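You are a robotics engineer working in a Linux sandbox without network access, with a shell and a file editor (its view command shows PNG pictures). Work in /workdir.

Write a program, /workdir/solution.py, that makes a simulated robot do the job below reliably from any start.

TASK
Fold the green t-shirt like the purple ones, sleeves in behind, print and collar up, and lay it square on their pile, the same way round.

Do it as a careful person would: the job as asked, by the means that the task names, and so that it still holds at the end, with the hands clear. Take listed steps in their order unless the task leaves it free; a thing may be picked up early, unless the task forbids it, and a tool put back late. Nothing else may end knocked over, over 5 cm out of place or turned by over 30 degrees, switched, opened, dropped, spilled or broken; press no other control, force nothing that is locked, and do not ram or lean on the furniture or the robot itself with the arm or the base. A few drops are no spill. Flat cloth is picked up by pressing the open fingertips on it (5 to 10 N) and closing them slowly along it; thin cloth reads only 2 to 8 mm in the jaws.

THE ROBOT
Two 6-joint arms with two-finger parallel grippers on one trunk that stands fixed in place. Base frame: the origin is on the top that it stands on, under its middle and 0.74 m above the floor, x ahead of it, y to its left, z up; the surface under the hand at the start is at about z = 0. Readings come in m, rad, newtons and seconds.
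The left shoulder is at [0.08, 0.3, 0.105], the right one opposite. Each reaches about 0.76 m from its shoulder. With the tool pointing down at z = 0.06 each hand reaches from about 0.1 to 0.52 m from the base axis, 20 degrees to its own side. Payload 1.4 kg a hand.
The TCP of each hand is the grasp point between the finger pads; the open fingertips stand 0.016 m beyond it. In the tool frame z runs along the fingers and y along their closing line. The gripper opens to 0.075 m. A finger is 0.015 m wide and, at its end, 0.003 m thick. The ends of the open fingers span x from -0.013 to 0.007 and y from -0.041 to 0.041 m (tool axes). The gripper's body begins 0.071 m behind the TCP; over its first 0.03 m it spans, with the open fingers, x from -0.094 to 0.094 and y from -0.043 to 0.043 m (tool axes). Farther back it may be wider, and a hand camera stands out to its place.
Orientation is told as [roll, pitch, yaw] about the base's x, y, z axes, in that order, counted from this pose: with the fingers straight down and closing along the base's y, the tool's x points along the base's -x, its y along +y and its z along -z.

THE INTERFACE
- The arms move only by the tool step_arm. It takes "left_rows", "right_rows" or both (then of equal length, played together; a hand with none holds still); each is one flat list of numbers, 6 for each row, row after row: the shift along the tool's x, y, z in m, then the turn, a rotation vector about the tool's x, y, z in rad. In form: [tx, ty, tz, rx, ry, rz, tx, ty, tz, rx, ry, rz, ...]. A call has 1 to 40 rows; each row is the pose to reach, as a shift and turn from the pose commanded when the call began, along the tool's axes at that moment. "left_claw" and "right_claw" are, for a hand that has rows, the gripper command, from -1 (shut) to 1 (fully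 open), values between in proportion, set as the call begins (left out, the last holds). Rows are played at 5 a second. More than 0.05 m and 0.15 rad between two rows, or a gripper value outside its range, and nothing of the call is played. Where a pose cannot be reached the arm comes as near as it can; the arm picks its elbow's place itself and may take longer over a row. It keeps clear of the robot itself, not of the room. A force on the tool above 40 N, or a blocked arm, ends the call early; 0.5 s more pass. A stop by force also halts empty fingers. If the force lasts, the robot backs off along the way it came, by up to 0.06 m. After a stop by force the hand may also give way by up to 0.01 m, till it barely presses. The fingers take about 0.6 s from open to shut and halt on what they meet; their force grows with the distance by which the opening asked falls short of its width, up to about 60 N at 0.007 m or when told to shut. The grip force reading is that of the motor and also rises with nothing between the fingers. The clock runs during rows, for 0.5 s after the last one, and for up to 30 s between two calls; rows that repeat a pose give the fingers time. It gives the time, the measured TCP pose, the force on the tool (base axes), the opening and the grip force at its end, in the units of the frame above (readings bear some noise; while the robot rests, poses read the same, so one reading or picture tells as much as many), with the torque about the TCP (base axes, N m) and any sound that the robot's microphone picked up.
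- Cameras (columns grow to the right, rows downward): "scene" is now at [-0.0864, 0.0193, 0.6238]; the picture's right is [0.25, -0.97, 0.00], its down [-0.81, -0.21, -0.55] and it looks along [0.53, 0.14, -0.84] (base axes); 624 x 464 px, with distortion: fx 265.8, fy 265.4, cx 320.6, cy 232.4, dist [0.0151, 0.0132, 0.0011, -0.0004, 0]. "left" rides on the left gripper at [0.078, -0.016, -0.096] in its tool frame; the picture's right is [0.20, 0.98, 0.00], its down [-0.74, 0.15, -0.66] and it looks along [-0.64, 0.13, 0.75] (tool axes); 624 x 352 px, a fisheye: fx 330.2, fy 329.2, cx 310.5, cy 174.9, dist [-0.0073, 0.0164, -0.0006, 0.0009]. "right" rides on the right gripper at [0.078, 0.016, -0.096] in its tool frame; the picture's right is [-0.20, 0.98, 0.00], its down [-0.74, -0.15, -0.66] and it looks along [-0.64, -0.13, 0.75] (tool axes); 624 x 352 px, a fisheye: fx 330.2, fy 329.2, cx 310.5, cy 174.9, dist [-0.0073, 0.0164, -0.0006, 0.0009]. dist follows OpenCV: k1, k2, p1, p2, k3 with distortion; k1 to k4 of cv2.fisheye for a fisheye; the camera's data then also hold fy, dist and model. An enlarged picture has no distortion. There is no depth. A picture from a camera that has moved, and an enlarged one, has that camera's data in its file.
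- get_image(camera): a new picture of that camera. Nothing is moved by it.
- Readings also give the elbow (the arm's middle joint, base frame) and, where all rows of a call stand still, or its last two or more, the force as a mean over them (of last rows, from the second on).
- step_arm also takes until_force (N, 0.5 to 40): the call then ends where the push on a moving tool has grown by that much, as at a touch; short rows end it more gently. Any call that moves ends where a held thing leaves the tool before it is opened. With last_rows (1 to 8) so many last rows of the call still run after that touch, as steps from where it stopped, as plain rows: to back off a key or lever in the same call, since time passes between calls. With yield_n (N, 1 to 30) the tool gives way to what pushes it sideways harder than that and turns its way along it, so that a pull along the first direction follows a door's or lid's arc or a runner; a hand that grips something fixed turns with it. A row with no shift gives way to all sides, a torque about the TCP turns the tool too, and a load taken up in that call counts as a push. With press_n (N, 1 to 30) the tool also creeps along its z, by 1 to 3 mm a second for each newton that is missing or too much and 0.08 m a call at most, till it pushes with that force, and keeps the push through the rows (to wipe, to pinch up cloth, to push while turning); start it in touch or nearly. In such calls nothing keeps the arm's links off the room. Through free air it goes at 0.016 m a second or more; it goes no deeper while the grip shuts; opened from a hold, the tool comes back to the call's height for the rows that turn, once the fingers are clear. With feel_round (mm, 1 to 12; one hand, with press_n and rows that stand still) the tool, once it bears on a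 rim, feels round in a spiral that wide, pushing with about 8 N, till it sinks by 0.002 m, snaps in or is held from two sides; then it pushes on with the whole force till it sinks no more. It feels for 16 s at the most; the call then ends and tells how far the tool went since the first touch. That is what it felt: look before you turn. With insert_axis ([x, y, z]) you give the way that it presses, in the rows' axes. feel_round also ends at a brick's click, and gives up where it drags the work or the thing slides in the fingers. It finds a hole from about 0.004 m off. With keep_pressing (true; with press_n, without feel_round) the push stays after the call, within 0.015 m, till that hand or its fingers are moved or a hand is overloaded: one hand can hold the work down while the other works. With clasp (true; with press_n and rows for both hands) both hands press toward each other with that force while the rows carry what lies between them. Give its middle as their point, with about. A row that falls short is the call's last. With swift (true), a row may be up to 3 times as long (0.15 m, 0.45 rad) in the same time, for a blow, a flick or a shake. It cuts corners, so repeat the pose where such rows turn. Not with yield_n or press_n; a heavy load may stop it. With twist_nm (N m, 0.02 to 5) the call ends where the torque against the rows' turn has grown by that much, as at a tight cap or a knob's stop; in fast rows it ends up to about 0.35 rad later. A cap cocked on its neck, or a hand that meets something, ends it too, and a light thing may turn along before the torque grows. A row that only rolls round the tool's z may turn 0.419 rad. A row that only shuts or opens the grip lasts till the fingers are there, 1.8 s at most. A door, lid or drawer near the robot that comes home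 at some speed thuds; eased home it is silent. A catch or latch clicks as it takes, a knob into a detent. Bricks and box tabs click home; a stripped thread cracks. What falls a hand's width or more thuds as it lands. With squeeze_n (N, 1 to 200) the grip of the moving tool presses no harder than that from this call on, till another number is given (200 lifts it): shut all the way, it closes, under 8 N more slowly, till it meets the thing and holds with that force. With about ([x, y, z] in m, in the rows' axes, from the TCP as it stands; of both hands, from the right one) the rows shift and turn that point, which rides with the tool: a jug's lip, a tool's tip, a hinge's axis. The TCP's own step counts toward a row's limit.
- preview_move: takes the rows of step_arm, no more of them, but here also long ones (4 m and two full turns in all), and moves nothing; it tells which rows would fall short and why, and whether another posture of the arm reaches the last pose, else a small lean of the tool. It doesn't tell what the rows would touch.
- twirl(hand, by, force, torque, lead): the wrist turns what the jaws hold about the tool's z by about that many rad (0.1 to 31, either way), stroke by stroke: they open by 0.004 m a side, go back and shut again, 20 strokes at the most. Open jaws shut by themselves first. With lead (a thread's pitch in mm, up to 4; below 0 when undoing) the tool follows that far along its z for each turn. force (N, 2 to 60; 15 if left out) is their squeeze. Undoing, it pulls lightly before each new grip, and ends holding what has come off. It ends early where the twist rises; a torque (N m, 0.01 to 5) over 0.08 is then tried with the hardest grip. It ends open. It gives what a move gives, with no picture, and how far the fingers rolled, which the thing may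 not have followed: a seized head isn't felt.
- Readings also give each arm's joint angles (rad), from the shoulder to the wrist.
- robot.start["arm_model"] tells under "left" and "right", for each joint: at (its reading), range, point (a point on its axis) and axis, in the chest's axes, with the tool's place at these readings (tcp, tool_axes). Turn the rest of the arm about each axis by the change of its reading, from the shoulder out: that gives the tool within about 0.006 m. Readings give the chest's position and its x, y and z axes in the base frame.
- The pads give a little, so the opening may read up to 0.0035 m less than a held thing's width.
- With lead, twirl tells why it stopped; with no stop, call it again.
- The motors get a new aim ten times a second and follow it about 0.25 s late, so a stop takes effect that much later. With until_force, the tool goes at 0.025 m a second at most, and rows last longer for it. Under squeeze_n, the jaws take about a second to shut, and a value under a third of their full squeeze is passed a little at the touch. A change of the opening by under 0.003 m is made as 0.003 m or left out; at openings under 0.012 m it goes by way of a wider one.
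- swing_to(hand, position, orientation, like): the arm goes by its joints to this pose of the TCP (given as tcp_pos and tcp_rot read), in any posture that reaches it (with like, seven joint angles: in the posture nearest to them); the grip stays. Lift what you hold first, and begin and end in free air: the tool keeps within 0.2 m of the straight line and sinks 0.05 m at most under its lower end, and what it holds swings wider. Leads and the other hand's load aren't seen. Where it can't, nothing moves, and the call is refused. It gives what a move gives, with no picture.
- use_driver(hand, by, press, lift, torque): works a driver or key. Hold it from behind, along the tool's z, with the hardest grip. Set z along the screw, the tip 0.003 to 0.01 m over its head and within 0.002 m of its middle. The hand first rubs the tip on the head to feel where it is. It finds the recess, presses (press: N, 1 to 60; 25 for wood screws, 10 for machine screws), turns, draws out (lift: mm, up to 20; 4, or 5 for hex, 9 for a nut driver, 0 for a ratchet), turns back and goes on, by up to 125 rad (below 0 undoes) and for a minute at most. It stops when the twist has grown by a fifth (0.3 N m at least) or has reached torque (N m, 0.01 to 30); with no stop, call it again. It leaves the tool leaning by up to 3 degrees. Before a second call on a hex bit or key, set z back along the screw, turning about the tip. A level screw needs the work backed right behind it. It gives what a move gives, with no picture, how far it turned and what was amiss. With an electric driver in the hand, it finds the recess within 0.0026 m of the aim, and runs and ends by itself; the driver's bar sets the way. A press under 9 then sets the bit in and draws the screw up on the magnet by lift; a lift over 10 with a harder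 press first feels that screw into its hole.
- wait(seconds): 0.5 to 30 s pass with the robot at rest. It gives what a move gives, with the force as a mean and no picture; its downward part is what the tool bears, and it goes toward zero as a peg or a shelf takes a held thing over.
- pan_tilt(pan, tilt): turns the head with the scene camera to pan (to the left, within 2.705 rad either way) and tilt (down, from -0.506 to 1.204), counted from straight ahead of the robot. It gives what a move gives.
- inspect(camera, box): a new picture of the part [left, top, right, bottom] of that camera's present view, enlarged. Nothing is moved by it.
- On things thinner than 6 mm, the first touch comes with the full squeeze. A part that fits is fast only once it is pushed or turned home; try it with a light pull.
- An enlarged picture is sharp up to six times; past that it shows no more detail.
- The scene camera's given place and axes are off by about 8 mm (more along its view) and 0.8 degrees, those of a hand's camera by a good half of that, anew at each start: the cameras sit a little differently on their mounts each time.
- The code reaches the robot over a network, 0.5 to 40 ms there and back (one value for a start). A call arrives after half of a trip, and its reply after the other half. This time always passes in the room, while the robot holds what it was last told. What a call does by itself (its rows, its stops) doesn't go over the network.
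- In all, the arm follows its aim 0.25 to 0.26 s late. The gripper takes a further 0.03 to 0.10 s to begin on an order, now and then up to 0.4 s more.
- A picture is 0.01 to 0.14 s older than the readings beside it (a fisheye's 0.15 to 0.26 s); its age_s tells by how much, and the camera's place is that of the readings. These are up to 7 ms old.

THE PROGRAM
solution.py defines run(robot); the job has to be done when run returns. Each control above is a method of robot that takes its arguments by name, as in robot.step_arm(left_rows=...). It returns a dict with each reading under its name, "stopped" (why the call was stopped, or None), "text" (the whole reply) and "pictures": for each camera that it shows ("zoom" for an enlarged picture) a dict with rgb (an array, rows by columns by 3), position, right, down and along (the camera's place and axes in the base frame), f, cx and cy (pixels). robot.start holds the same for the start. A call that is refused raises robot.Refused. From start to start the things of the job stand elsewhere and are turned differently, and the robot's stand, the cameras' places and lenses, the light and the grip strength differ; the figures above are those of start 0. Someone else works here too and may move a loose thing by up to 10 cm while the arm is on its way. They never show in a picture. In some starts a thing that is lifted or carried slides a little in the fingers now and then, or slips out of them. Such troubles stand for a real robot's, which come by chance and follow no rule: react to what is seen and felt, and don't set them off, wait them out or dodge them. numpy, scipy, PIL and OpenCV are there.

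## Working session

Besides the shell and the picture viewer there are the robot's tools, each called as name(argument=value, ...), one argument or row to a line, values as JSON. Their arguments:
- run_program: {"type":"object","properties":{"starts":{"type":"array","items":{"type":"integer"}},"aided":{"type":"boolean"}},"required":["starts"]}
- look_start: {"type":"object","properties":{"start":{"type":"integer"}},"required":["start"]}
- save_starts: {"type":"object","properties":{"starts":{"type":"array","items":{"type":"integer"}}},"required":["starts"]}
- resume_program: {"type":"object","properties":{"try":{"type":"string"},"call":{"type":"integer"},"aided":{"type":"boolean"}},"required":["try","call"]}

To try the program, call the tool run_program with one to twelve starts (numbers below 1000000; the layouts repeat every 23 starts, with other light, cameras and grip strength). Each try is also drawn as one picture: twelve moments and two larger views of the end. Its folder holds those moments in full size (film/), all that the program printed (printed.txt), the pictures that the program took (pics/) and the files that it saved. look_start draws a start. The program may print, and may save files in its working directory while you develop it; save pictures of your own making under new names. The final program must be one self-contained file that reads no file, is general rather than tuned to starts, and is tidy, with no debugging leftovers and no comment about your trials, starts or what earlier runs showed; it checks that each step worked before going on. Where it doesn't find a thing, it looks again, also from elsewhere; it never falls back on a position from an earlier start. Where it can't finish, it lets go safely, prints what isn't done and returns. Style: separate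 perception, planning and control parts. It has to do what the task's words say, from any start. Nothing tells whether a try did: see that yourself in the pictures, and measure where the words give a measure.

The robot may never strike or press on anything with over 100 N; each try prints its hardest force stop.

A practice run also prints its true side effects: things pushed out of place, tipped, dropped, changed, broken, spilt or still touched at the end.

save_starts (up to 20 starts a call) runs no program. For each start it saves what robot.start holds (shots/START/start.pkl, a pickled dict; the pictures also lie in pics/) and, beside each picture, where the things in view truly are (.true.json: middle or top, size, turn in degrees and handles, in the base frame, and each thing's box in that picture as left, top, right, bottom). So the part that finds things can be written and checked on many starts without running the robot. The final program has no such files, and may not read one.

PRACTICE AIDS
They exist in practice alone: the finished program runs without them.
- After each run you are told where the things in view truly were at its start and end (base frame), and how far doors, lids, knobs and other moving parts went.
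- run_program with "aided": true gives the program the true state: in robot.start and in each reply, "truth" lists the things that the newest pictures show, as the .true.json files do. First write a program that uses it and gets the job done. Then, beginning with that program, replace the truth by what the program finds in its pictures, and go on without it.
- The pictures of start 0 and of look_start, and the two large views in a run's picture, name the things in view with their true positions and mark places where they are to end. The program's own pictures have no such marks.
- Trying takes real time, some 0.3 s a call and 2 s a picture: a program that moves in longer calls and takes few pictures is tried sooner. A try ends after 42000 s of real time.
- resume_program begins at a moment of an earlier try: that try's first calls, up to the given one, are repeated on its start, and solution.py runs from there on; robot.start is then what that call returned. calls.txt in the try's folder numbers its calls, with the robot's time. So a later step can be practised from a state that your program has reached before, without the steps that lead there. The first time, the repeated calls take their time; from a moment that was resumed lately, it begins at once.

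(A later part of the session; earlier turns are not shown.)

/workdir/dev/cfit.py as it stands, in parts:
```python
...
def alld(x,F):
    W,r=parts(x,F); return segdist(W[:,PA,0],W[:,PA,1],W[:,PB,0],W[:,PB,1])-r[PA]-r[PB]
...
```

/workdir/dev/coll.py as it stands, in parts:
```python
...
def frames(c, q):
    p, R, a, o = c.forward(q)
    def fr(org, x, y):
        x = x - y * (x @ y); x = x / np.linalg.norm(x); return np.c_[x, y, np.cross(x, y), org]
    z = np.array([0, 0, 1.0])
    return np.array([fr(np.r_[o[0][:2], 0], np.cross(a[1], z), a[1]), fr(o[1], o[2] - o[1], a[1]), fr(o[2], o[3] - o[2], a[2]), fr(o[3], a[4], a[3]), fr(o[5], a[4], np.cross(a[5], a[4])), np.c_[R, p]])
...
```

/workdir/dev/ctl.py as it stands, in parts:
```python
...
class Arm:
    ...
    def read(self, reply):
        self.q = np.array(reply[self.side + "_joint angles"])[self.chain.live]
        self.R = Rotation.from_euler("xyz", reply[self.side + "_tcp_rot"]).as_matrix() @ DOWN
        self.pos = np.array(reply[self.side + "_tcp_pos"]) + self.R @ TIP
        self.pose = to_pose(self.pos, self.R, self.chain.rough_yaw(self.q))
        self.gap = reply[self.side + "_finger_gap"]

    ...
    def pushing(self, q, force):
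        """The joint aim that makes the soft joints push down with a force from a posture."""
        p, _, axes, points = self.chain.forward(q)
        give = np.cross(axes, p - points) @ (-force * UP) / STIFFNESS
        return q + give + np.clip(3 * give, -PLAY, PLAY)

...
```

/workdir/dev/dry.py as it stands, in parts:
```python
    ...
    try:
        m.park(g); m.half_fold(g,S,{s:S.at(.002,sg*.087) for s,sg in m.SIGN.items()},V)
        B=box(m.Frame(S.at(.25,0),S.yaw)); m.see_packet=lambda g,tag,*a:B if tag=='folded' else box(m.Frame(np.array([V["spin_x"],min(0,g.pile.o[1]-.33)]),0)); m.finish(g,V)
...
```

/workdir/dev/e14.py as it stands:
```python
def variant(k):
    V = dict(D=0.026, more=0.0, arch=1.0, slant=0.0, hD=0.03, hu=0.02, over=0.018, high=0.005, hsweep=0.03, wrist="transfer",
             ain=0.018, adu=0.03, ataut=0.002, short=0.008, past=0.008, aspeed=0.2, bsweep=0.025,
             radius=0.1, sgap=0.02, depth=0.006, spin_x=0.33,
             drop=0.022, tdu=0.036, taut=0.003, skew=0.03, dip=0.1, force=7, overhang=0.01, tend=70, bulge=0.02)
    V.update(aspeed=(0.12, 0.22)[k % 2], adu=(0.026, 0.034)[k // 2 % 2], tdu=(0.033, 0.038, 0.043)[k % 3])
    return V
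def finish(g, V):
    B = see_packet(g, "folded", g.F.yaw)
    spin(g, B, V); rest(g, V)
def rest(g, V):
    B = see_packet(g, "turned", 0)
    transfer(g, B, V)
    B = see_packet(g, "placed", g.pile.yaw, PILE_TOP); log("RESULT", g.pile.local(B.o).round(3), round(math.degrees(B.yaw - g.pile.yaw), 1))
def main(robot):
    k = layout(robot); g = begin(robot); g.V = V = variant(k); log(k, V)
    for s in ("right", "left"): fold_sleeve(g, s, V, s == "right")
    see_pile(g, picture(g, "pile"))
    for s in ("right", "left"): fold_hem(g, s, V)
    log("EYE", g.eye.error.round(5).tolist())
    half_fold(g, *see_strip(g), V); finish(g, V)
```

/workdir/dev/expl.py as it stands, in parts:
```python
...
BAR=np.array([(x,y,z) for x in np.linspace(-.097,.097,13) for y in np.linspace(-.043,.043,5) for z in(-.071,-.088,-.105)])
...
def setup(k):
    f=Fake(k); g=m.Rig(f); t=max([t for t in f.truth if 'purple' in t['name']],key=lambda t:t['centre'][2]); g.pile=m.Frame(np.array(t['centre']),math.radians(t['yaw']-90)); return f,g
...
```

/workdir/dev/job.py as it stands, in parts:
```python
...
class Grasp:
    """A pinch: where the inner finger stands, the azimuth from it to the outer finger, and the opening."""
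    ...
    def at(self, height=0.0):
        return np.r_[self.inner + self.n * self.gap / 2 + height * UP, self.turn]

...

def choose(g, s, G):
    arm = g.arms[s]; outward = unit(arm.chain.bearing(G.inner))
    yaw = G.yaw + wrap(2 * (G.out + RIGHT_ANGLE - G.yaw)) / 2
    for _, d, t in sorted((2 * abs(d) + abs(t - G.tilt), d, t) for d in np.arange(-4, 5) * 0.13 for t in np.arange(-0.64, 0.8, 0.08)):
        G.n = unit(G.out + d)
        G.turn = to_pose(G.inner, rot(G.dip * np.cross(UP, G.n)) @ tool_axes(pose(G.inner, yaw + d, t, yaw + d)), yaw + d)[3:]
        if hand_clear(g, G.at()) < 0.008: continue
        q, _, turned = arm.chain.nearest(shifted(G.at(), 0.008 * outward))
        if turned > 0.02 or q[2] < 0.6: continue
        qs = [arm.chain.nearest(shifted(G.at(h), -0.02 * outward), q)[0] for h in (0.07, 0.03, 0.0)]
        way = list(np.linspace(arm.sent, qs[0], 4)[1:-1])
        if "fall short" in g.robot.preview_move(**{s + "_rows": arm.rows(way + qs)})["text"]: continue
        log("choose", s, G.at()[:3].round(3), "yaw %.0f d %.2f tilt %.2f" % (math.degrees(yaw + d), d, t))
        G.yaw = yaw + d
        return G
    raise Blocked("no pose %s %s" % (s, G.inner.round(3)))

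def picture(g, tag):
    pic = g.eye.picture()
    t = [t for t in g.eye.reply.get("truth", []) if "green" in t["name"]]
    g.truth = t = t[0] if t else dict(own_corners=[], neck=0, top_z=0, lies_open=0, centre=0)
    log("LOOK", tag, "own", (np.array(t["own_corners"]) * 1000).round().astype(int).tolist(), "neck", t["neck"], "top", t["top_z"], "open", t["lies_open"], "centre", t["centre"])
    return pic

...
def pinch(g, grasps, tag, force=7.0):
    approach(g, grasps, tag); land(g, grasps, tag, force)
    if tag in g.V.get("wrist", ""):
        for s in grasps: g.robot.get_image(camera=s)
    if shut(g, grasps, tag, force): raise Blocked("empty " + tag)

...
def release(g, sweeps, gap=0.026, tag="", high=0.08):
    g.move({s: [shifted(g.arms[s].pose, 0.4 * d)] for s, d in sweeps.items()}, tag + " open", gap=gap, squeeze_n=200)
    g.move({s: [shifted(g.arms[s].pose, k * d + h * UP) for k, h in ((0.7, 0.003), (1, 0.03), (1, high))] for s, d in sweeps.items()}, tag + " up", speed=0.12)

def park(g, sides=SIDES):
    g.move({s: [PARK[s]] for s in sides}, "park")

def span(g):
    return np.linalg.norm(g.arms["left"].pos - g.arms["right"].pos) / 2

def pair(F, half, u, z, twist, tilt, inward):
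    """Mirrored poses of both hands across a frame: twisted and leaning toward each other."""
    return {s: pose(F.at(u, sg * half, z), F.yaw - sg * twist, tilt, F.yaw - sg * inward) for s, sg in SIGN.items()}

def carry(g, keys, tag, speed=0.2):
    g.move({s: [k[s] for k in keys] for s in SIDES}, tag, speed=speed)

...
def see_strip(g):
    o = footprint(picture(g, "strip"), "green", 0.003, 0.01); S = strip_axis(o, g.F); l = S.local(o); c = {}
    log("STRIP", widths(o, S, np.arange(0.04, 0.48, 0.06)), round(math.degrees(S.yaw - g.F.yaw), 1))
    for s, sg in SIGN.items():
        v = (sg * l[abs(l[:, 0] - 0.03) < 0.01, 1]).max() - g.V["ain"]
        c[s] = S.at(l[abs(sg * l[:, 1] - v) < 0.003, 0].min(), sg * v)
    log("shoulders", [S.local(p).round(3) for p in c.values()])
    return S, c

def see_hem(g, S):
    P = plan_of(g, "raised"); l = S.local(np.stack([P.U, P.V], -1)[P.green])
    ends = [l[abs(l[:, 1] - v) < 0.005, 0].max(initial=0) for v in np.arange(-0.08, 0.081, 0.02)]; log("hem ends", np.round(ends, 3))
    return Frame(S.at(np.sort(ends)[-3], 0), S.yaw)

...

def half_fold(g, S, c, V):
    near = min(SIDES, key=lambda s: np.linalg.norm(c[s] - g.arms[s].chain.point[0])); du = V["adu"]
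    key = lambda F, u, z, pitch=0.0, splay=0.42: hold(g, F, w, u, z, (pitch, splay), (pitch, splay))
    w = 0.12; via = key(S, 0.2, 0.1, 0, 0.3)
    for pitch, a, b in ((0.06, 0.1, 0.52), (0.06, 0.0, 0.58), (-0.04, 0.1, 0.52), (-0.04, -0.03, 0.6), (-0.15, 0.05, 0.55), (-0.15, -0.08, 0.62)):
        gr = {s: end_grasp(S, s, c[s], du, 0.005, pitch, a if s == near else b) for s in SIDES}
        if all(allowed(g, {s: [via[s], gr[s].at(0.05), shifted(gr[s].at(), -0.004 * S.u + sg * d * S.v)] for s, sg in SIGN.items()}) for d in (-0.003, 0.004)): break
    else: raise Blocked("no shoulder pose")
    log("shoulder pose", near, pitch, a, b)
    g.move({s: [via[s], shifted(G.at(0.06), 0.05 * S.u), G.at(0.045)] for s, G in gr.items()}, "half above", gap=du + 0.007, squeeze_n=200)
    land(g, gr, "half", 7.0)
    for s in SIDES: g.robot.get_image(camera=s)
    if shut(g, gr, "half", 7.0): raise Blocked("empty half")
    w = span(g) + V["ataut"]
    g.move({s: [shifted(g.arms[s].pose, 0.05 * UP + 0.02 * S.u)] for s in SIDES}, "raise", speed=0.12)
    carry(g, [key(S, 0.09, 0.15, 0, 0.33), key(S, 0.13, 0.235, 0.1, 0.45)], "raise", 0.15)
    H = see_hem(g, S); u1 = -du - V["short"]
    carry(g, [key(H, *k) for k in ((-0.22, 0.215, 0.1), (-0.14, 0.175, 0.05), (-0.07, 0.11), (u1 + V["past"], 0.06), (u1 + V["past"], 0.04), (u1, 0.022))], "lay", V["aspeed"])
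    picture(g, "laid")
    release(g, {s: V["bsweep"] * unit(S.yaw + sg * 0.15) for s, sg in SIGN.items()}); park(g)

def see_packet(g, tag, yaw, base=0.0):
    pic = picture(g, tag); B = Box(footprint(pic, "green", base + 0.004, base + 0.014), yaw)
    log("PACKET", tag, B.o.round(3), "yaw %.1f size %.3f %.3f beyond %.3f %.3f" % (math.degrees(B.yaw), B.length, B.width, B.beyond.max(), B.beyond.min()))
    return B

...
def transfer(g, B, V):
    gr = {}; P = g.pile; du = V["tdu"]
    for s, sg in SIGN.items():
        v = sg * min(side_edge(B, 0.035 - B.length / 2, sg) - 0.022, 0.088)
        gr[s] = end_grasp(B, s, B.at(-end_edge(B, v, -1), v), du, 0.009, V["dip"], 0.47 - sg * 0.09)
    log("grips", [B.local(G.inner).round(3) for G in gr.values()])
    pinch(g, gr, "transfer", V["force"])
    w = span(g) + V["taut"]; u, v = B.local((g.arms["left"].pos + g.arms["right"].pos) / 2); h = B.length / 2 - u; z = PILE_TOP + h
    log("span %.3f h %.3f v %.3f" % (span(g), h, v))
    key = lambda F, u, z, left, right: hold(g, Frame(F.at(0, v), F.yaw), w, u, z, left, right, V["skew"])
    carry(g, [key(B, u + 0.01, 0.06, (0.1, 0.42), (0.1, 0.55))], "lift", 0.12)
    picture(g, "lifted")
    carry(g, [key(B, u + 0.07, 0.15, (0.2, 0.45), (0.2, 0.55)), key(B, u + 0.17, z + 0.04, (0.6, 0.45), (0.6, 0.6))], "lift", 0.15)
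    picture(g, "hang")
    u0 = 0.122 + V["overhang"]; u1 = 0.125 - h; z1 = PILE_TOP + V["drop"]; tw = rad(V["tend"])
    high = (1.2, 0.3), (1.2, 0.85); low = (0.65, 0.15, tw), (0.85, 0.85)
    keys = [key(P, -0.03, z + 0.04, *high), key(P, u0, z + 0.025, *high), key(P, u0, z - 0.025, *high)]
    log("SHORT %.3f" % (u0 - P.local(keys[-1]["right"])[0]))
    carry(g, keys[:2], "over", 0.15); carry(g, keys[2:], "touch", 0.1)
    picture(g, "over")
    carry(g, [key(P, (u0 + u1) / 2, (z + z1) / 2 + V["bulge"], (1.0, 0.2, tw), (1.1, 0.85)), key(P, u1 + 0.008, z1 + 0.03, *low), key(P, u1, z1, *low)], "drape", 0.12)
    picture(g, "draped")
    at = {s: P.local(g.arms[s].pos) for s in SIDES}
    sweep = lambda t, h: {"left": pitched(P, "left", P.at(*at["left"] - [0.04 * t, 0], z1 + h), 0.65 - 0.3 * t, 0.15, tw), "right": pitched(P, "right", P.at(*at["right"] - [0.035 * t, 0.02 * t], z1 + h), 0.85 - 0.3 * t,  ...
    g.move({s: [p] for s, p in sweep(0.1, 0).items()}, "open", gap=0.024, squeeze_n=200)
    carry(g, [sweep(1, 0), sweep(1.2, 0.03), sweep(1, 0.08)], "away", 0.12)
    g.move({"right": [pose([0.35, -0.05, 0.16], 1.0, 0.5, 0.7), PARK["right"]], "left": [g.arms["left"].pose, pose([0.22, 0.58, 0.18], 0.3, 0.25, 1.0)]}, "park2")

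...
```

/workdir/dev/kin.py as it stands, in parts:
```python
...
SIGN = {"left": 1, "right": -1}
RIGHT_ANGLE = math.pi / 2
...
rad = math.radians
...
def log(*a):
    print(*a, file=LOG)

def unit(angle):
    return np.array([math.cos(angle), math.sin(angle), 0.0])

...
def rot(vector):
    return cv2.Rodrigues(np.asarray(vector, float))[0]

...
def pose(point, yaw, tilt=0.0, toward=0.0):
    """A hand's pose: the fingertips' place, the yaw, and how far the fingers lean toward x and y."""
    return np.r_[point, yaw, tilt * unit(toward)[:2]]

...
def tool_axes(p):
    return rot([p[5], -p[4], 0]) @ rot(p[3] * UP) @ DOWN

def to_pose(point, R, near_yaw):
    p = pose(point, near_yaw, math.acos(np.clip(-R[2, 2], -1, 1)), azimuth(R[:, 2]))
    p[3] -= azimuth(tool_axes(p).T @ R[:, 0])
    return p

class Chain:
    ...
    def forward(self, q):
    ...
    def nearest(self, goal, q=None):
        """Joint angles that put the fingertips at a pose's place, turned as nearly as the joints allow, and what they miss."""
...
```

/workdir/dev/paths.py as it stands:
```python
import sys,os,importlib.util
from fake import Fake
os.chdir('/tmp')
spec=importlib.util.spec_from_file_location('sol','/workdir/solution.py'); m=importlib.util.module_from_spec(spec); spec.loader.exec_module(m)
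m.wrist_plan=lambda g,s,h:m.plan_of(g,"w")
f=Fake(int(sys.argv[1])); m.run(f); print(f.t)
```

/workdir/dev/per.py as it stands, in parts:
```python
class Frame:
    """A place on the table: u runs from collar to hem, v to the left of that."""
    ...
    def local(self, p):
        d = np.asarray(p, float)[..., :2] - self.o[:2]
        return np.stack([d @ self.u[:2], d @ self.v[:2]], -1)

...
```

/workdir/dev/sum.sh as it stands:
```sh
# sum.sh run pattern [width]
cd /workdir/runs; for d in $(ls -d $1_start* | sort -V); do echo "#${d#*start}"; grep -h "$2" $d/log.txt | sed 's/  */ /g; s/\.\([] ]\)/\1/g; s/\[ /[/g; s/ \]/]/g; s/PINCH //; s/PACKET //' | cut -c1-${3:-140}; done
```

```bash
cd /workdir/dev && cat > x1.py <<'E'
from expl import *
K=cfit.K; own=(~cfit.isarm)&(cfit.PB<2*K); pole=(cfit.PB>=2*K)
def P(S,s,a,t,dip=0.06):
    sg=m.SIGN[s]; yaw=S.yaw-sg*math.radians(a); n=m.unit(S.yaw+sg*math.radians(270-a))
    return m.to_pose(S.at(0.018,sg*0.092),m.rot(dip*np.cross(m.UP,n))@m.tool_axes(m.pose(np.zeros(3),yaw,t,yaw)),yaw)
for k in (18,3,14,11,2):
    f,g=setup(k); t=[t for t in f.truth if 'green' in t['name']][0]; n=np.array(t['neck']); h=np.array(t['own_corners'])[:2].mean(0); S=m.Frame(n,math.atan2(*(h-n)[1::-1]))
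    for a in (120,135,150):
        out=[]
        for t in (0.3,0.4,0.5,0.6):
            r=[g.arms[s].chain.nearest(P(S,s,a,t)) for s in m.SIDES]; qs=[x[0] for x in r]; qp=[g.arms[s].pushing(q,6) for s,q in zip(m.SIDES,qs)]
            D=cfit.alld(X,np.array([[coll.frames(f.ch[s],q) for s,q in zip(m.SIDES,Q)] for Q in (qs,qp)]))
            A,B=[(lambda p,R:p+BAR@R.T)(*f.ch[s].forward(q)[:2]) for s,q in zip(m.SIDES,qs)]
            out.append('arm %3d bar %3d own %3d pole %3d (%d)'%(*(1000*np.array([D[:,cfit.isarm].min(),cdist(A,B).min()-0.015,D[:,own].min(),D[:,pole].min()])),math.degrees(max(x[2] for x in r))))
        print(k,a,*out,sep='|')
E
python3 x1.py
```

```text
18|120|arm  42 bar  21 own  -3 pole -13 (0)|arm  80 bar  41 own  -8 pole  -5 (0)|arm  96 bar  62 own -11 pole   2 (0)|arm 111 bar  84 own -13 pole  11 (0)
18|135|arm  42 bar  27 own   4 pole -13 (0)|arm  74 bar  43 own   3 pole  -2 (0)|arm 100 bar  60 own   3 pole   8 (0)|arm 113 bar  78 own  10 pole  18 (0)
18|150|arm  40 bar  42 own  12 pole  -3 (0)|arm  64 bar  54 own  15 pole   4 (0)|arm  88 bar  66 own  21 pole  12 (0)|arm 104 bar  75 own  23 pole  19 (2)
3|120|arm  41 bar  21 own  16 pole -13 (0)|arm  77 bar  41 own  10 pole  -2 (0)|arm  96 bar  62 own   5 pole   8 (0)|arm 111 bar  84 own  -4 pole  19 (0)
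3|135|arm  41 bar  27 own  23 pole  -7 (0)|arm  71 bar  43 own  20 pole   4 (0)|arm 100 bar  60 own  19 pole  15 (0)|arm 113 bar  78 own  19 pole  23 (0)
3|150|arm  38 bar  42 own  32 pole  -5 (0)|arm  60 bar  54 own  33 pole   2 (0)|arm  83 bar  66 own  38 pole  11 (0)|arm 106 bar  79 own  42 pole  19 (0)
14|120|arm  34 bar  21 own   1 pole  -4 (0)|arm  69 bar  41 own  -1 pole   7 (0)|arm  96 bar  62 own  -4 pole  17 (0)|arm 111 bar  84 own  -9 pole  28 (0)
14|135|arm  33 bar  27 own  25 pole   2 (0)|arm  62 bar  43 own  19 pole  13 (0)|arm  92 bar  60 own  15 pole  21 (0)|arm 113 bar  78 own  13 pole  29 (0)
14|150|arm  30 bar  42 own  33 pole   0 (0)|arm  51 bar  54 own  31 pole   9 (0)|arm  73 bar  66 own  30 pole  17 (0)|arm  95 bar  79 own  33 pole  25 (0)
11|120|arm  40 bar  21 own  18 pole   4 (0)|arm  77 bar  41 own  12 pole  13 (0)|arm  96 bar  62 own   8 pole  22 (0)|arm 111 bar  84 own   5 pole  31 (0)
11|135|arm  40 bar  27 own  26 pole   7 (0)|arm  71 bar  43 own  23 pole  18 (0)|arm 100 bar  60 own  23 pole  29 (0)|arm 113 bar  78 own  25 pole  39 (0)
11|150|arm  38 bar  42 own  34 pole  14 (0)|arm  61 bar  54 own  36 pole  22 (0)|arm  84 bar  66 own  42 pole  30 (0)|arm 107 bar  79 own  45 pole  38 (0)
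2|120|arm  36 bar  21 own   7 pole  31 (0)|arm  72 bar  41 own   1 pole  43 (0)|arm  96 bar  62 own  -5 pole  54 (0)|arm 111 bar  84 own -12 pole  64 (0)
2|135|arm  35 bar  27 own  37 pole  35 (0)|arm  65 bar  43 own  32 pole  44 (0)|arm  94 bar  60 own  27 pole  52 (0)|arm 113 bar  78 own  22 pole  60 (0)
2|150|arm  33 bar  42 own  54 pole  33 (0)|arm  54 bar  54 own  51 pole  41 (0)|arm  76 bar  66 own  49 pole  49 (0)|arm  98 bar  79 own  47 pole  57 (0)
```

```bash
cd /workdir/dev && python3 - <<'E'
s=open('job.py').read()
s=s.replace('''.max() - g.V["ain"]
        c[s] = S.at(l[abs(sg * l[:, 1] - v) < 0.003, 0].min(), sg * v)''','''.max()
        c[s] = S.at(l[abs(sg * l[:, 1] - v + 0.02) < 0.003, 0].min() + 0.008, sg * v)''')
a=s.index('def half_fold('); b=s.index('def see_packet(')
s=s[:a]+'''def half_fold(g, S, c, V):
    a, e = rad(145), rad(V["aend"]); du, dv = V["bite"]; tw = lambda t: a + (e - a) * t
    carry(g, [pair(S, 0.13, 0.17, 0.1, rad(110), 0.5, rad(110))], "half via")
    pinch(g, {s: choose(g, s, Grasp(c[s] + du * S.u - sg * dv * S.v, S.yaw + sg * (3 * RIGHT_ANGLE - a), V["agap"], 0.005, 0.56, yaw=S.yaw - sg * a), 0.004) for s, sg in SIGN.items()}, "half", 6.0)
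    w = span(g) + V["ataut"]; u, v = S.local((g.arms["left"].pos + g.arms["right"].pos) / 2); log("span %.3f u %.3f v %.3f" % (span(g), u, v)); S = Frame(S.at(0, v), S.yaw)
    carry(g, [pair(S, w, *k) for k in ((0.05, 0.06, tw(0.1), 0.56, tw(0.05)), (0.1, 0.15, tw(0.35), 0.45, tw(0.3)), (0.135, 0.235, tw(0.5), 0.5, tw(0.5)))], "raise", 0.15)
    H = see_hem(g, S); u1 = -0.009 - du - V["short"]
    carry(g, [pair(H, w, *k) for k in ((-0.22, 0.215, tw(0.6), 0.5, 1.4), (-0.14, 0.175, tw(0.75), 0.5, 1.3), (-0.07, 0.11, tw(0.9), 0.45, 1.3), (u1 + V["past"], 0.06, e, 0.4, 1.2), (u1 + V["past"], 0.04, e, 0.4, 1.2), (u1, 0.022, e, 0.4, 1.2))], "lay", V["aspeed"])
    picture(g, "laid")
    release(g, {s: V["bsweep"] * unit(S.yaw + sg * (RIGHT_ANGLE - e)) for s, sg in SIGN.items()}); park(g)

'''+s[b:]
s=s.replace("def choose(g, s, G):","def choose(g, s, G, margin=0.02):").replace("-0.02 * outward), q)[0] for h in (0.07, 0.03, 0.0)]","-margin * outward), q)[0] for h in (0.07, 0.03, 0.0)]\n        qs.append(arm.pushing(qs[-1], 6))")
open('job.py','w').write(s)
s=open('e14.py').read()
s=s.replace("ain=0.018, adu=0.03,","aend=35, bite=(0.021, 0.024), agap=0.04,").replace("adu=(0.026, 0.034)[k // 2 % 2]","aend=(35, 55)[k // 2 % 2]").replace('wrist="transfer"','wrist="transfer half"')
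open('e14.py','w').write(s)
s=open('dry.py').read()
s=s.replace("S.at(.002,sg*.087)","S.at(.009,sg*.105)")
open('dry.py','w').write(s)
E
cat kin.py ctl.py per.py job.py e14.py > ../solution.py; python3 dry.py 0 4 11 18 | sed 's/\. / /g; s/\] \[.l .*\] \[. yaw/ yaw/' | cut -c1-330; python3 paths.py 9
```

```text
0 82 {'transfer shut': [134, 31, 21, 111]} ['l [-0 0 -0.] [ 0 0 -0.] r [-1 -1 0.] [10 2 22.]', 'l [-0 0 -0.] [ 0 0 -0.] r [-0 0 1.] [0 0 0.]'] []
4 82 {'half push': [106, 20, 28, 84], 'half shut': [116, 27, 16, 102], 'transfer shut': [134, 35, 22, 111], 'drape': [23, -1, 26, 75], 'open': [18, -2, 35, 82], 'away': [14, 1, 45, 92]} ['l [-0 -0 0.] [-0 0 -0.] r [-1 0 1.] [1 1 2.]', 'l [ 0 -0 0.] [ 8 -0 7.] r [-1 0 1.] [0 0 0.]'] []
11 80 {'transfer push': [86, 19, 29, 69], 'transfer shut': [135, 32, 21, 109]} ['l [-1 0 0.] [-0 0 -0.] r [-0 -1 0.] [1 6 8.]', 'l [-0 1 0.] [0 0 0.] r [0 0 0.] [0 0 0.]'] []
18 83 {'half down': [124, 19, 29, 84], 'half push': [124, 17, 27, 84], 'transfer shut': [134, 31, 21, 112], 'drape': [34, 18, 24, 78], 'open': [38, 17, 37, 83], 'away': [32, 17, 45, 92]} ['l [ 1 -0 1.] [0 1 0.] r [-1 -2 0.] [11 -0 22.]', 'l [1 0 1.] [ 9 -1 8.] r [ 0 -0 0.] [0 0 0.]'] []
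short left [0.238 0.357 0.541] 0.004
short left [0.245 0.398 0.543] 0.003
156.20000000000005
```

```bash
cd /workdir/dev && sed -i 's/low = (0.65, 0.15, tw)/low = (0.5, 0.12, tw)/; s/0.65 - 0.3 \* t, 0.15, tw/0.5 - 0.3 * t, 0.12, tw/' job.py && cat kin.py ctl.py per.py job.py e14.py > ../solution.py
```

```text
(no output)
```

run_program(
  starts=[0,1,2,3,5,6,9,11],
  aided=true,
)

```text
start 0: the program ran to its end; ended at 71 s after 69 calls; force stops 0; side effects: none; picture: runs/020_start0/film.png
truly, at the start (base frame, m): green t-shirt middle [0.311, 0.027, 0.002], its own corners (two of the hem, then the upper outer ends) [[0.586, 0.185, 0.002], [0.554, -0.178, 0.003], [0.16, -0.235, 0.003], [0.209, 0.311, 0.003]], the middle of its top edge [0.088, 0.047, 0.002], 100% lying open; folded purple t-shirt middle [0.46, 0.408, 0.031], turned 89.0 degrees; folded purple t-shirt middle [0.454, 0.401, 0.01], turned 87.0 degrees
truly, at the end (base frame, m): green t-shirt middle [0.317, 0.036, 0.006], its own corners (two of the hem, then the upper outer ends) [[0.541, 0.196, 0.002], [0.555, -0.034, 0.022], [0.209, 0.084, 0.014], [0.189, -0.005, 0.013]], the middle of its top edge [0.096, 0.045, 0.002], 59% lying open; folded purple t-shirt middle [0.454, 0.401, 0.01], turned 87.0 degrees; folded purple t-shirt middle [0.46, 0.408, 0.031], turned 89.0 degrees
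ERR Blocked('stopped in row 5 (left hand): the held thing left the tool; the commanded pose is now the measured one')

start 1: the program ran to its end; ended at 151 s after 194 calls; force stops 0; side effects: night tee is still touched; picture: runs/020_start1/film.png
truly, at the start (base frame, m): green t-shirt middle [0.33, 0.027, 0.002], its own corners (two of the hem, then the upper outer ends) [[0.588, 0.212, 0.002], [0.591, -0.153, 0.003], [0.205, -0.248, 0.003], [0.201, 0.301, 0.003]], the middle of its top edge [0.106, 0.025, 0.002], 100% lying open; folded purple t-shirt middle [0.408, 0.405, 0.031], turned 99.0 degrees; folded purple t-shirt middle [0.403, 0.398, 0.01], turned 96.0 degrees
truly, at the end (base frame, m): green t-shirt middle [0.332, 0.01, 0.012], its own corners (two of the hem, then the upper outer ends) [[0.212, -0.016, 0.01], [0.246, 0.037, 0.018], [0.342, 0.075, 0.013], [0.36, -0.141, 0.001]], the middle of its top edge [0.216, 0.015, 0.008], 31% lying open; folded purple t-shirt middle [0.403, 0.398, 0.01], turned 96.0 degrees; folded purple t-shirt middle [0.408, 0.405, 0.031], turned 99.0 degrees
ERR Blocked('empty transfer')

start 2: the program ran to its end; ended at 98 s after 92 calls; force stops 0; side effects: night tee is still touched; picture: runs/020_start2/film.png
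truly, at the start (base frame, m): green t-shirt middle [0.317, -0.022, 0.002], its own corners (two of the hem, then the upper outer ends) [[0.589, 0.14, 0.002], [0.562, -0.223, 0.003], [0.169, -0.286, 0.003], [0.211, 0.261, 0.003]], the middle of its top edge [0.093, -0.005, 0.002], 100% lying open; folded purple t-shirt middle [0.393, 0.363, 0.031], turned 89.0 degrees; folded purple t-shirt middle [0.387, 0.357, 0.01], turned 86.0 degrees
truly, at the end (base frame, m): green t-shirt middle [0.319, -0.025, 0.009], its own corners (two of the hem, then the upper outer ends) [[0.565, -0.01, 0.014], [0.556, -0.086, 0.016], [0.211, 0.033, 0.014], [0.195, -0.057, 0.02]], the middle of its top edge [0.112, 0.016, 0.013], 55% lying open; folded purple t-shirt middle [0.387, 0.357, 0.01], turned 86.0 degrees; folded purple t-shirt middle [0.393, 0.363, 0.031], turned 89.0 degrees
ERR Blocked('stopped in row 4 (right hand): the held thing left the tool; the commanded pose is now the measured one')

start 3: the program ran to its end; ended at 167 s after 157 calls; force stops 0; side effects: none; picture: runs/020_start3/film.png
truly, at the start (base frame, m): green t-shirt middle [0.299, 0.016, 0.002], its own corners (two of the hem, then the upper outer ends) [[0.581, 0.161, 0.002], [0.531, -0.2, 0.003], [0.136, -0.238, 0.003], [0.211, 0.306, 0.003]], the middle of its top edge [0.077, 0.047, 0.002], 100% lying open; folded purple t-shirt middle [0.432, 0.361, 0.031], turned 83.0 degrees; folded purple t-shirt middle [0.425, 0.356, 0.01], turned 80.0 degrees
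truly, at the end (base frame, m): green t-shirt middle [0.457, 0.364, 0.052], its own corners (two of the hem, then the upper outer ends) [[0.366, 0.348, 0.05], [0.363, 0.41, 0.051], [0.443, 0.483, 0.033], [0.501, 0.242, 0.001]], the middle of its top edge [0.327, 0.377, 0.043], 32% lying open; folded purple t-shirt middle [0.431, 0.361, 0.031], turned 83.0 degrees; folded purple t-shirt middle [0.425, 0.355, 0.01], turned 80.0 degrees

start 5: the program ran to its end; ended at 94 s after 104 calls; force stops 0; side effects: night tee is still touched; picture: runs/020_start5/film.png
truly, at the start (base frame, m): green t-shirt middle [0.325, 0.017, 0.002], its own corners (two of the hem, then the upper outer ends) [[0.585, 0.199, 0.002], [0.584, -0.166, 0.003], [0.197, -0.257, 0.003], [0.198, 0.292, 0.003]], the middle of its top edge [0.101, 0.018, 0.002], 100% lying open; folded purple t-shirt middle [0.461, 0.394, 0.031], turned 88.0 degrees; folded purple t-shirt middle [0.455, 0.388, 0.01], turned 86.0 degrees
truly, at the end (base frame, m): green t-shirt middle [0.33, 0.006, 0.007], its own corners (two of the hem, then the upper outer ends) [[0.573, 0.025, 0.015], [0.552, -0.044, 0.016], [0.227, 0.056, 0.012], [0.224, -0.032, 0.02]], the middle of its top edge [0.109, 0.024, 0.003], 55% lying open; folded purple t-shirt middle [0.455, 0.388, 0.01], turned 86.0 degrees; folded purple t-shirt middle [0.461, 0.394, 0.031], turned 88.0 degrees
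ERR Blocked('empty half')

start 6: the program ran to its end; ended at 151 s after 113 calls; force stops 0; side effects: none; picture: runs/020_start6/film.png
truly, at the start (base frame, m): green t-shirt middle [0.306, 0.006, 0.002], its own corners (two of the hem, then the upper outer ends) [[0.588, 0.153, 0.002], [0.539, -0.209, 0.003], [0.143, -0.249, 0.003], [0.216, 0.296, 0.003]], the middle of its top edge [0.084, 0.036, 0.002], 100% lying open; folded purple t-shirt middle [0.489, 0.35, 0.031], turned 86.0 degrees; folded purple t-shirt middle [0.483, 0.344, 0.01], turned 84.0 degrees
truly, at the end (base frame, m): green t-shirt middle [0.52, 0.382, 0.049], its own corners (two of the hem, then the upper outer ends) [[0.548, 0.466, 0.002], [0.384, 0.499, 0.012], [0.485, 0.45, 0.051], [0.563, 0.21, 0.001]], the middle of its top edge [0.387, 0.357, 0.043], 33% lying open; folded purple t-shirt middle [0.489, 0.349, 0.031], turned 86.0 degrees; folded purple t-shirt middle [0.483, 0.344, 0.01], turned 84.0 degrees

start 9: the program ran to its end; ended at 181 s after 153 calls; force stops 0; side effects: none; picture: runs/020_start9/film.png
truly, at the start (base frame, m): green t-shirt middle [0.317, 0.012, 0.002], its own corners (two of the hem, then the upper outer ends) [[0.586, 0.18, 0.002], [0.567, -0.184, 0.003], [0.176, -0.255, 0.003], [0.205, 0.293, 0.003]], the middle of its top edge [0.094, 0.024, 0.002], 100% lying open; folded purple t-shirt middle [0.444, 0.38, 0.031], turned 89.0 degrees; folded purple t-shirt middle [0.439, 0.374, 0.01], turned 87.0 degrees
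truly, at the end (base frame, m): green t-shirt middle [0.483, 0.357, 0.061], its own corners (two of the hem, then the upper outer ends) [[0.333, 0.354, 0.052], [0.337, 0.459, 0.056], [0.6, 0.348, 0.061], [0.536, 0.354, 0.049]], the middle of its top edge [0.391, 0.341, 0.061], 28% lying open; folded purple t-shirt middle [0.444, 0.38, 0.031], turned 89.0 degrees; folded purple t-shirt middle [0.438, 0.374, 0.01], turned 87.0 degrees

start 11: the program ran to its end; ended at 166 s after 122 calls; force stops 0; side effects: none; picture: runs/020_start11/film.png
truly, at the start (base frame, m): green t-shirt middle [0.325, -0.034, 0.002], its own corners (two of the hem, then the upper outer ends) [[0.572, 0.165, 0.002], [0.597, -0.199, 0.003], [0.217, -0.317, 0.003], [0.18, 0.231, 0.003]], the middle of its top edge [0.102, -0.05, 0.002], 100% lying open; folded purple t-shirt middle [0.433, 0.299, 0.031], turned 100.0 degrees; folded purple t-shirt middle [0.428, 0.291, 0.01], turned 97.0 degrees
truly, at the end (base frame, m): green t-shirt middle [0.45, 0.295, 0.055], its own corners (two of the hem, then the upper outer ends) [[0.346, 0.246, 0.051], [0.34, 0.319, 0.052], [0.434, 0.342, 0.05], [0.473, 0.19, 0.039]], the middle of its top edge [0.326, 0.284, 0.043], 29% lying open; folded purple t-shirt middle [0.433, 0.299, 0.031], turned 100.0 degrees; folded purple t-shirt middle [0.428, 0.291, 0.01], turned 97.0 degrees
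```

```bash
cd /workdir/dev && bash sum.sh 020 "PINCH tr\|PINCH ha\|^span" 100 | tr '\n' ' ' | sed 's/#/\n#/g'; python3 tv.py 5 0.012 0.16,0.56,-0.21,0.21 0.76 020/1,3,6,9,11:folded  020/1,3,6,9,11:turned && cp ../pics/m.png /tmp/a.png && python3 tv.py 5 0.05 0.25,0.65,0.14,0.56 0.76 020/3,6,9,11:placed && cp ../pics/m.png /tmp/b.png && cat > st.py <<'E'
import cv2,numpy as np,sys
ims=[cv2.imread('/tmp/%s.png'%a) for a in sys.argv[1:]];w=max(i.shape[1] for i in ims)
cv2.imwrite('/workdir/pics/m.png',np.vstack([np.pad(i,((0,0),(0,w-i.shape[1]),(0,0))) for i in ims]))
E
python3 st.py a b
```

```text
#0 
#1 half left gap 0.0022 moved 12 miss [-2 -1 6] right gap 0.0031 moved 12 miss [-2 0 12] span 0.082 u 0.019 v 0.000 transfer left gap 0.0022 moved 15 miss [-3 4 4] right gap 0.0000 moved -20 miss [-5 -8 10] 
#2 half left gap 0.0029 moved 14 miss [-4 1 7] right gap 0.0014 moved 10 miss [-3 6 10] span 0.083 u 0.019 v 0.002 
#3 half left gap 0.0029 moved 16 miss [-3 0 9] right gap 0.0029 moved 13 miss [-1 -2 9] span 0.088 u 0.025 v -0.003 transfer left gap 0.0040 moved 17 miss [-3 5 5] right gap 0.0025 moved 9 miss [-2 -5 10] span 0.092 h 0.200 v 0.002 
#5 half left gap 0.0025 moved 9 miss [-1 4 5] right gap 0.0000 moved 17 miss [-7 -5 14] 
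#6 half left gap 0.0031 moved 16 miss [-3 3 8] right gap 0.0020 moved 19 miss [-1 3 15] span 0.082 u 0.023 v 0.005 transfer left gap 0.0024 moved 12 miss [-2 4 3] right gap 0.0022 moved 7 miss [-7 -7 12] span 0.095 h 0.211 v -0.002 
#9 half left gap 0.0018 moved 5 miss [-3 6 5] right gap 0.0029 moved 17 miss [2 -3 9] span 0.081 u 0.014 v 0.006 transfer left gap 0.0022 moved 8 miss [-0 7 -4] right gap 0.0040 moved 11 miss [-0 -1 7] span 0.083 h 0.212 v 0.004 
#11 half left gap 0.0027 moved 13 miss [-2 -6 9] right gap 0.0027 moved 14 miss [-2 -5 6] span 0.080 u 0.020 v -0.006 transfer left gap 0.0034 moved 12 miss [-4 5 6] right gap 0.0050 moved 17 miss [-1 -5 5] span 0.086 h 0.198 v 0.002 
```

View /workdir/pics/m.png

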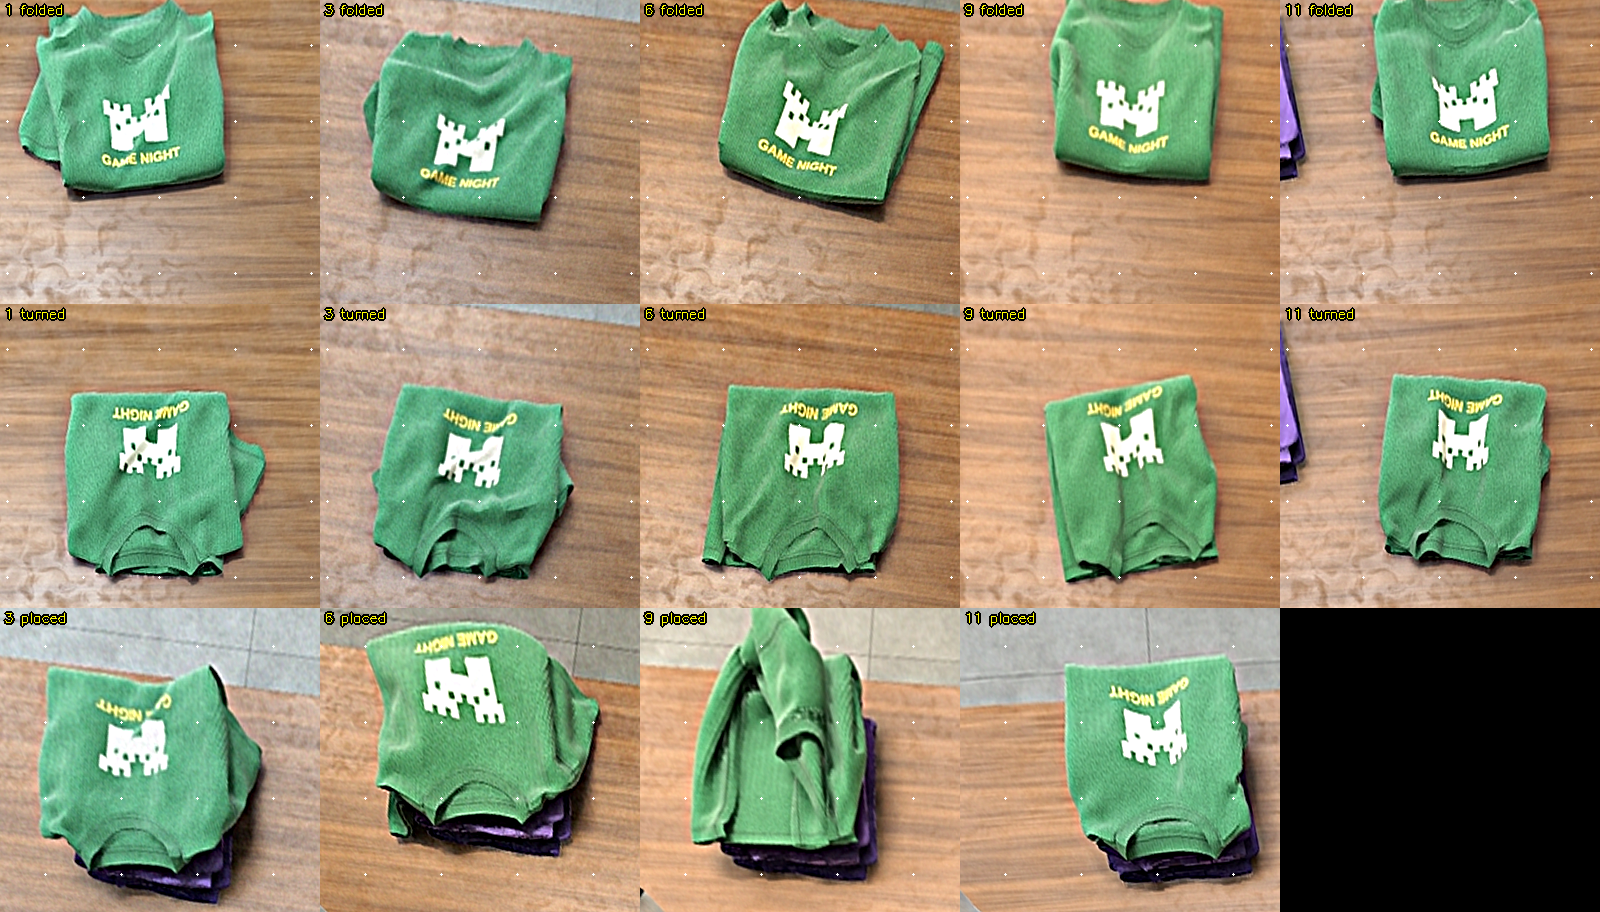

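```bash
cd /workdir/dev && cat > sl.py <<'E'
import sys,re,glob,numpy as np
run=sys.argv[1]; tags=sys.argv[2].split(','); idx=[int(c) for c in (sys.argv[3] if len(sys.argv)>3 else '23')]
for d in sorted(glob.glob('/workdir/runs/%s_*'%run),key=lambda d:(len(d),d)):
    L={l[5:].split(' own')[0]:l for l in open(d+'/log.txt') if l.startswith('LOOK')}; out=[]
    for t in tags:
        if t not in L: continue
        m=re.search(r'own (\[.*\]\]) neck (\[.*?\])',L[t])
        if not m: continue
        o=np.array(eval(m[1]))-np.array(eval(m[2]))*1000
        out.append(t+' '+' '.join('(%d %d %d)'%tuple(o[i]) for i in idx))
    print(d.split('start')[-1],*out,sep=' | ')
E
python3 sl.py 020 strip,raised,folded,turned,hang,over; python3 sl.py 018 turned,hang,placed;  python3 - <<'E'
import glob,cv2,numpy as np
ims=[]
for tag in ('raised','hang','over'):
  for k in (1,3,6,11):
    d='/workdir/runs/020_start%d'%k; fs=sorted(glob.glob(d+'/pics/*zoom.png')); tags=[l[5:].split(' own')[0].strip() for l in open(d+'/log.txt') if l.startswith('LOOK')]
    m=[f for f,t in zip(fs,tags) if t==tag]
    if m: im=cv2.imread(m[0]); ims.append(cv2.resize(im,(500,380),interpolation=cv2.INTER_AREA)[:240,(130 if tag!='over' else 0):][:,:330])
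cv2.imwrite('/workdir/pics/m.png',np.vstack([np.hstack(ims[:5]),np.hstack(ims[5:])]))
E
```

```text
0
1 | strip (102 55 10) (110 -48 12) | raised (52 43 -61) (100 63 -134) | folded (-120 -72 5) (-157 142 -7) | turned (127 57 5) (140 -155 -6)
2 | strip (109 27 10) (99 -63 18)
3 | strip (103 19 9) (95 -59 15) | raised (86 14 -41) (121 2 -79) | folded (-105 -98 -7) (-86 135 2) | turned (105 103 -6) (90 -130 3) | hang (76 106 -69) (-5 -104 -145) | over (66 115 -67) (-2 -114 -139)
5 | strip (121 34 10) (119 -49 20)
6 | strip (113 7 6) (85 -78 15) | raised (39 26 -83) (82 -4 -127) | folded (-99 -61 -6) (-89 84 -2) | turned (84 81 -3) (107 -55 1) | hang (56 88 -56) (25 -127 -144) | over (52 105 -62) (67 -107 -156)
9 | strip (117 38 10) (107 -89 16) | raised (52 31 -92) (64 -86 -113) | folded (-99 -89 -5) (-184 20 -7) | turned (78 106 -2) (185 25 -1) | hang (51 34 -162) (5 -1 -153) | over (47 13 -189) (-7 6 -138)
11 | strip (96 65 9) (109 -40 14) | raised (41 59 -37) (94 44 -100) | folded (-97 -55 1) (-140 108 -4) | turned (108 30 1) (123 -127 -6) | hang (31 31 -99) (28 -131 -99) | over (21 48 -80) (63 -109 -99)
0 | turned (-100 -46 10) (-89 41 11) | hang (-3 -30 -83) (-23 50 -59) | placed (107 -16 17) (90 42 4)
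1 | turned (-91 -50 14) (-95 42 12) | hang (0 -31 -84) (-37 57 -85) | placed (104 -20 17) (90 68 -1)
2 | turned (-88 -50 10) (-99 39 12)
3 | turned (-91 -40 3) (-108 23 9) | hang (-5 -27 -89) (-8 34 -89) | placed (97 -32 10) (117 11 5)
4 | turned (-88 -56 12) (-99 50 14) | hang (14 -59 -78) (-12 47 -93) | placed (109 -66 11) (93 25 -3)
5 | turned (-109 -26 8) (-111 58 9) | hang (-109 -22 9) (-103 62 10) | placed (-40 101 9) (25 73 17)
6 | turned (-97 -40 8) (-98 52 15) | hang (0 -10 -79) (-41 69 -62) | placed (103 -3 6) (79 72 -3)
7 | turned (-103 -28 7) (-97 52 10) | hang (17 -74 -31) (-22 -97 10) | placed (21 -87 40) (-19 -92 23)
8 | turned (-99 -18 6) (-85 50 11)
9 | turned (-83 -81 9) (-137 25 15) | hang (9 -26 -74) (-65 60 -81) | placed (87 -28 2) (113 80 -1)
11 | turned (-96 -69 9) (-106 38 15) | hang (-68 24 -23) (14 56 -50) | placed (31 30 -28) (21 122 -41)
13 | turned (-96 -44 3) (-96 35 10) | hang (8 -27 -91) (-26 45 -80) | placed (103 -28 2) (100 40 -7)
```

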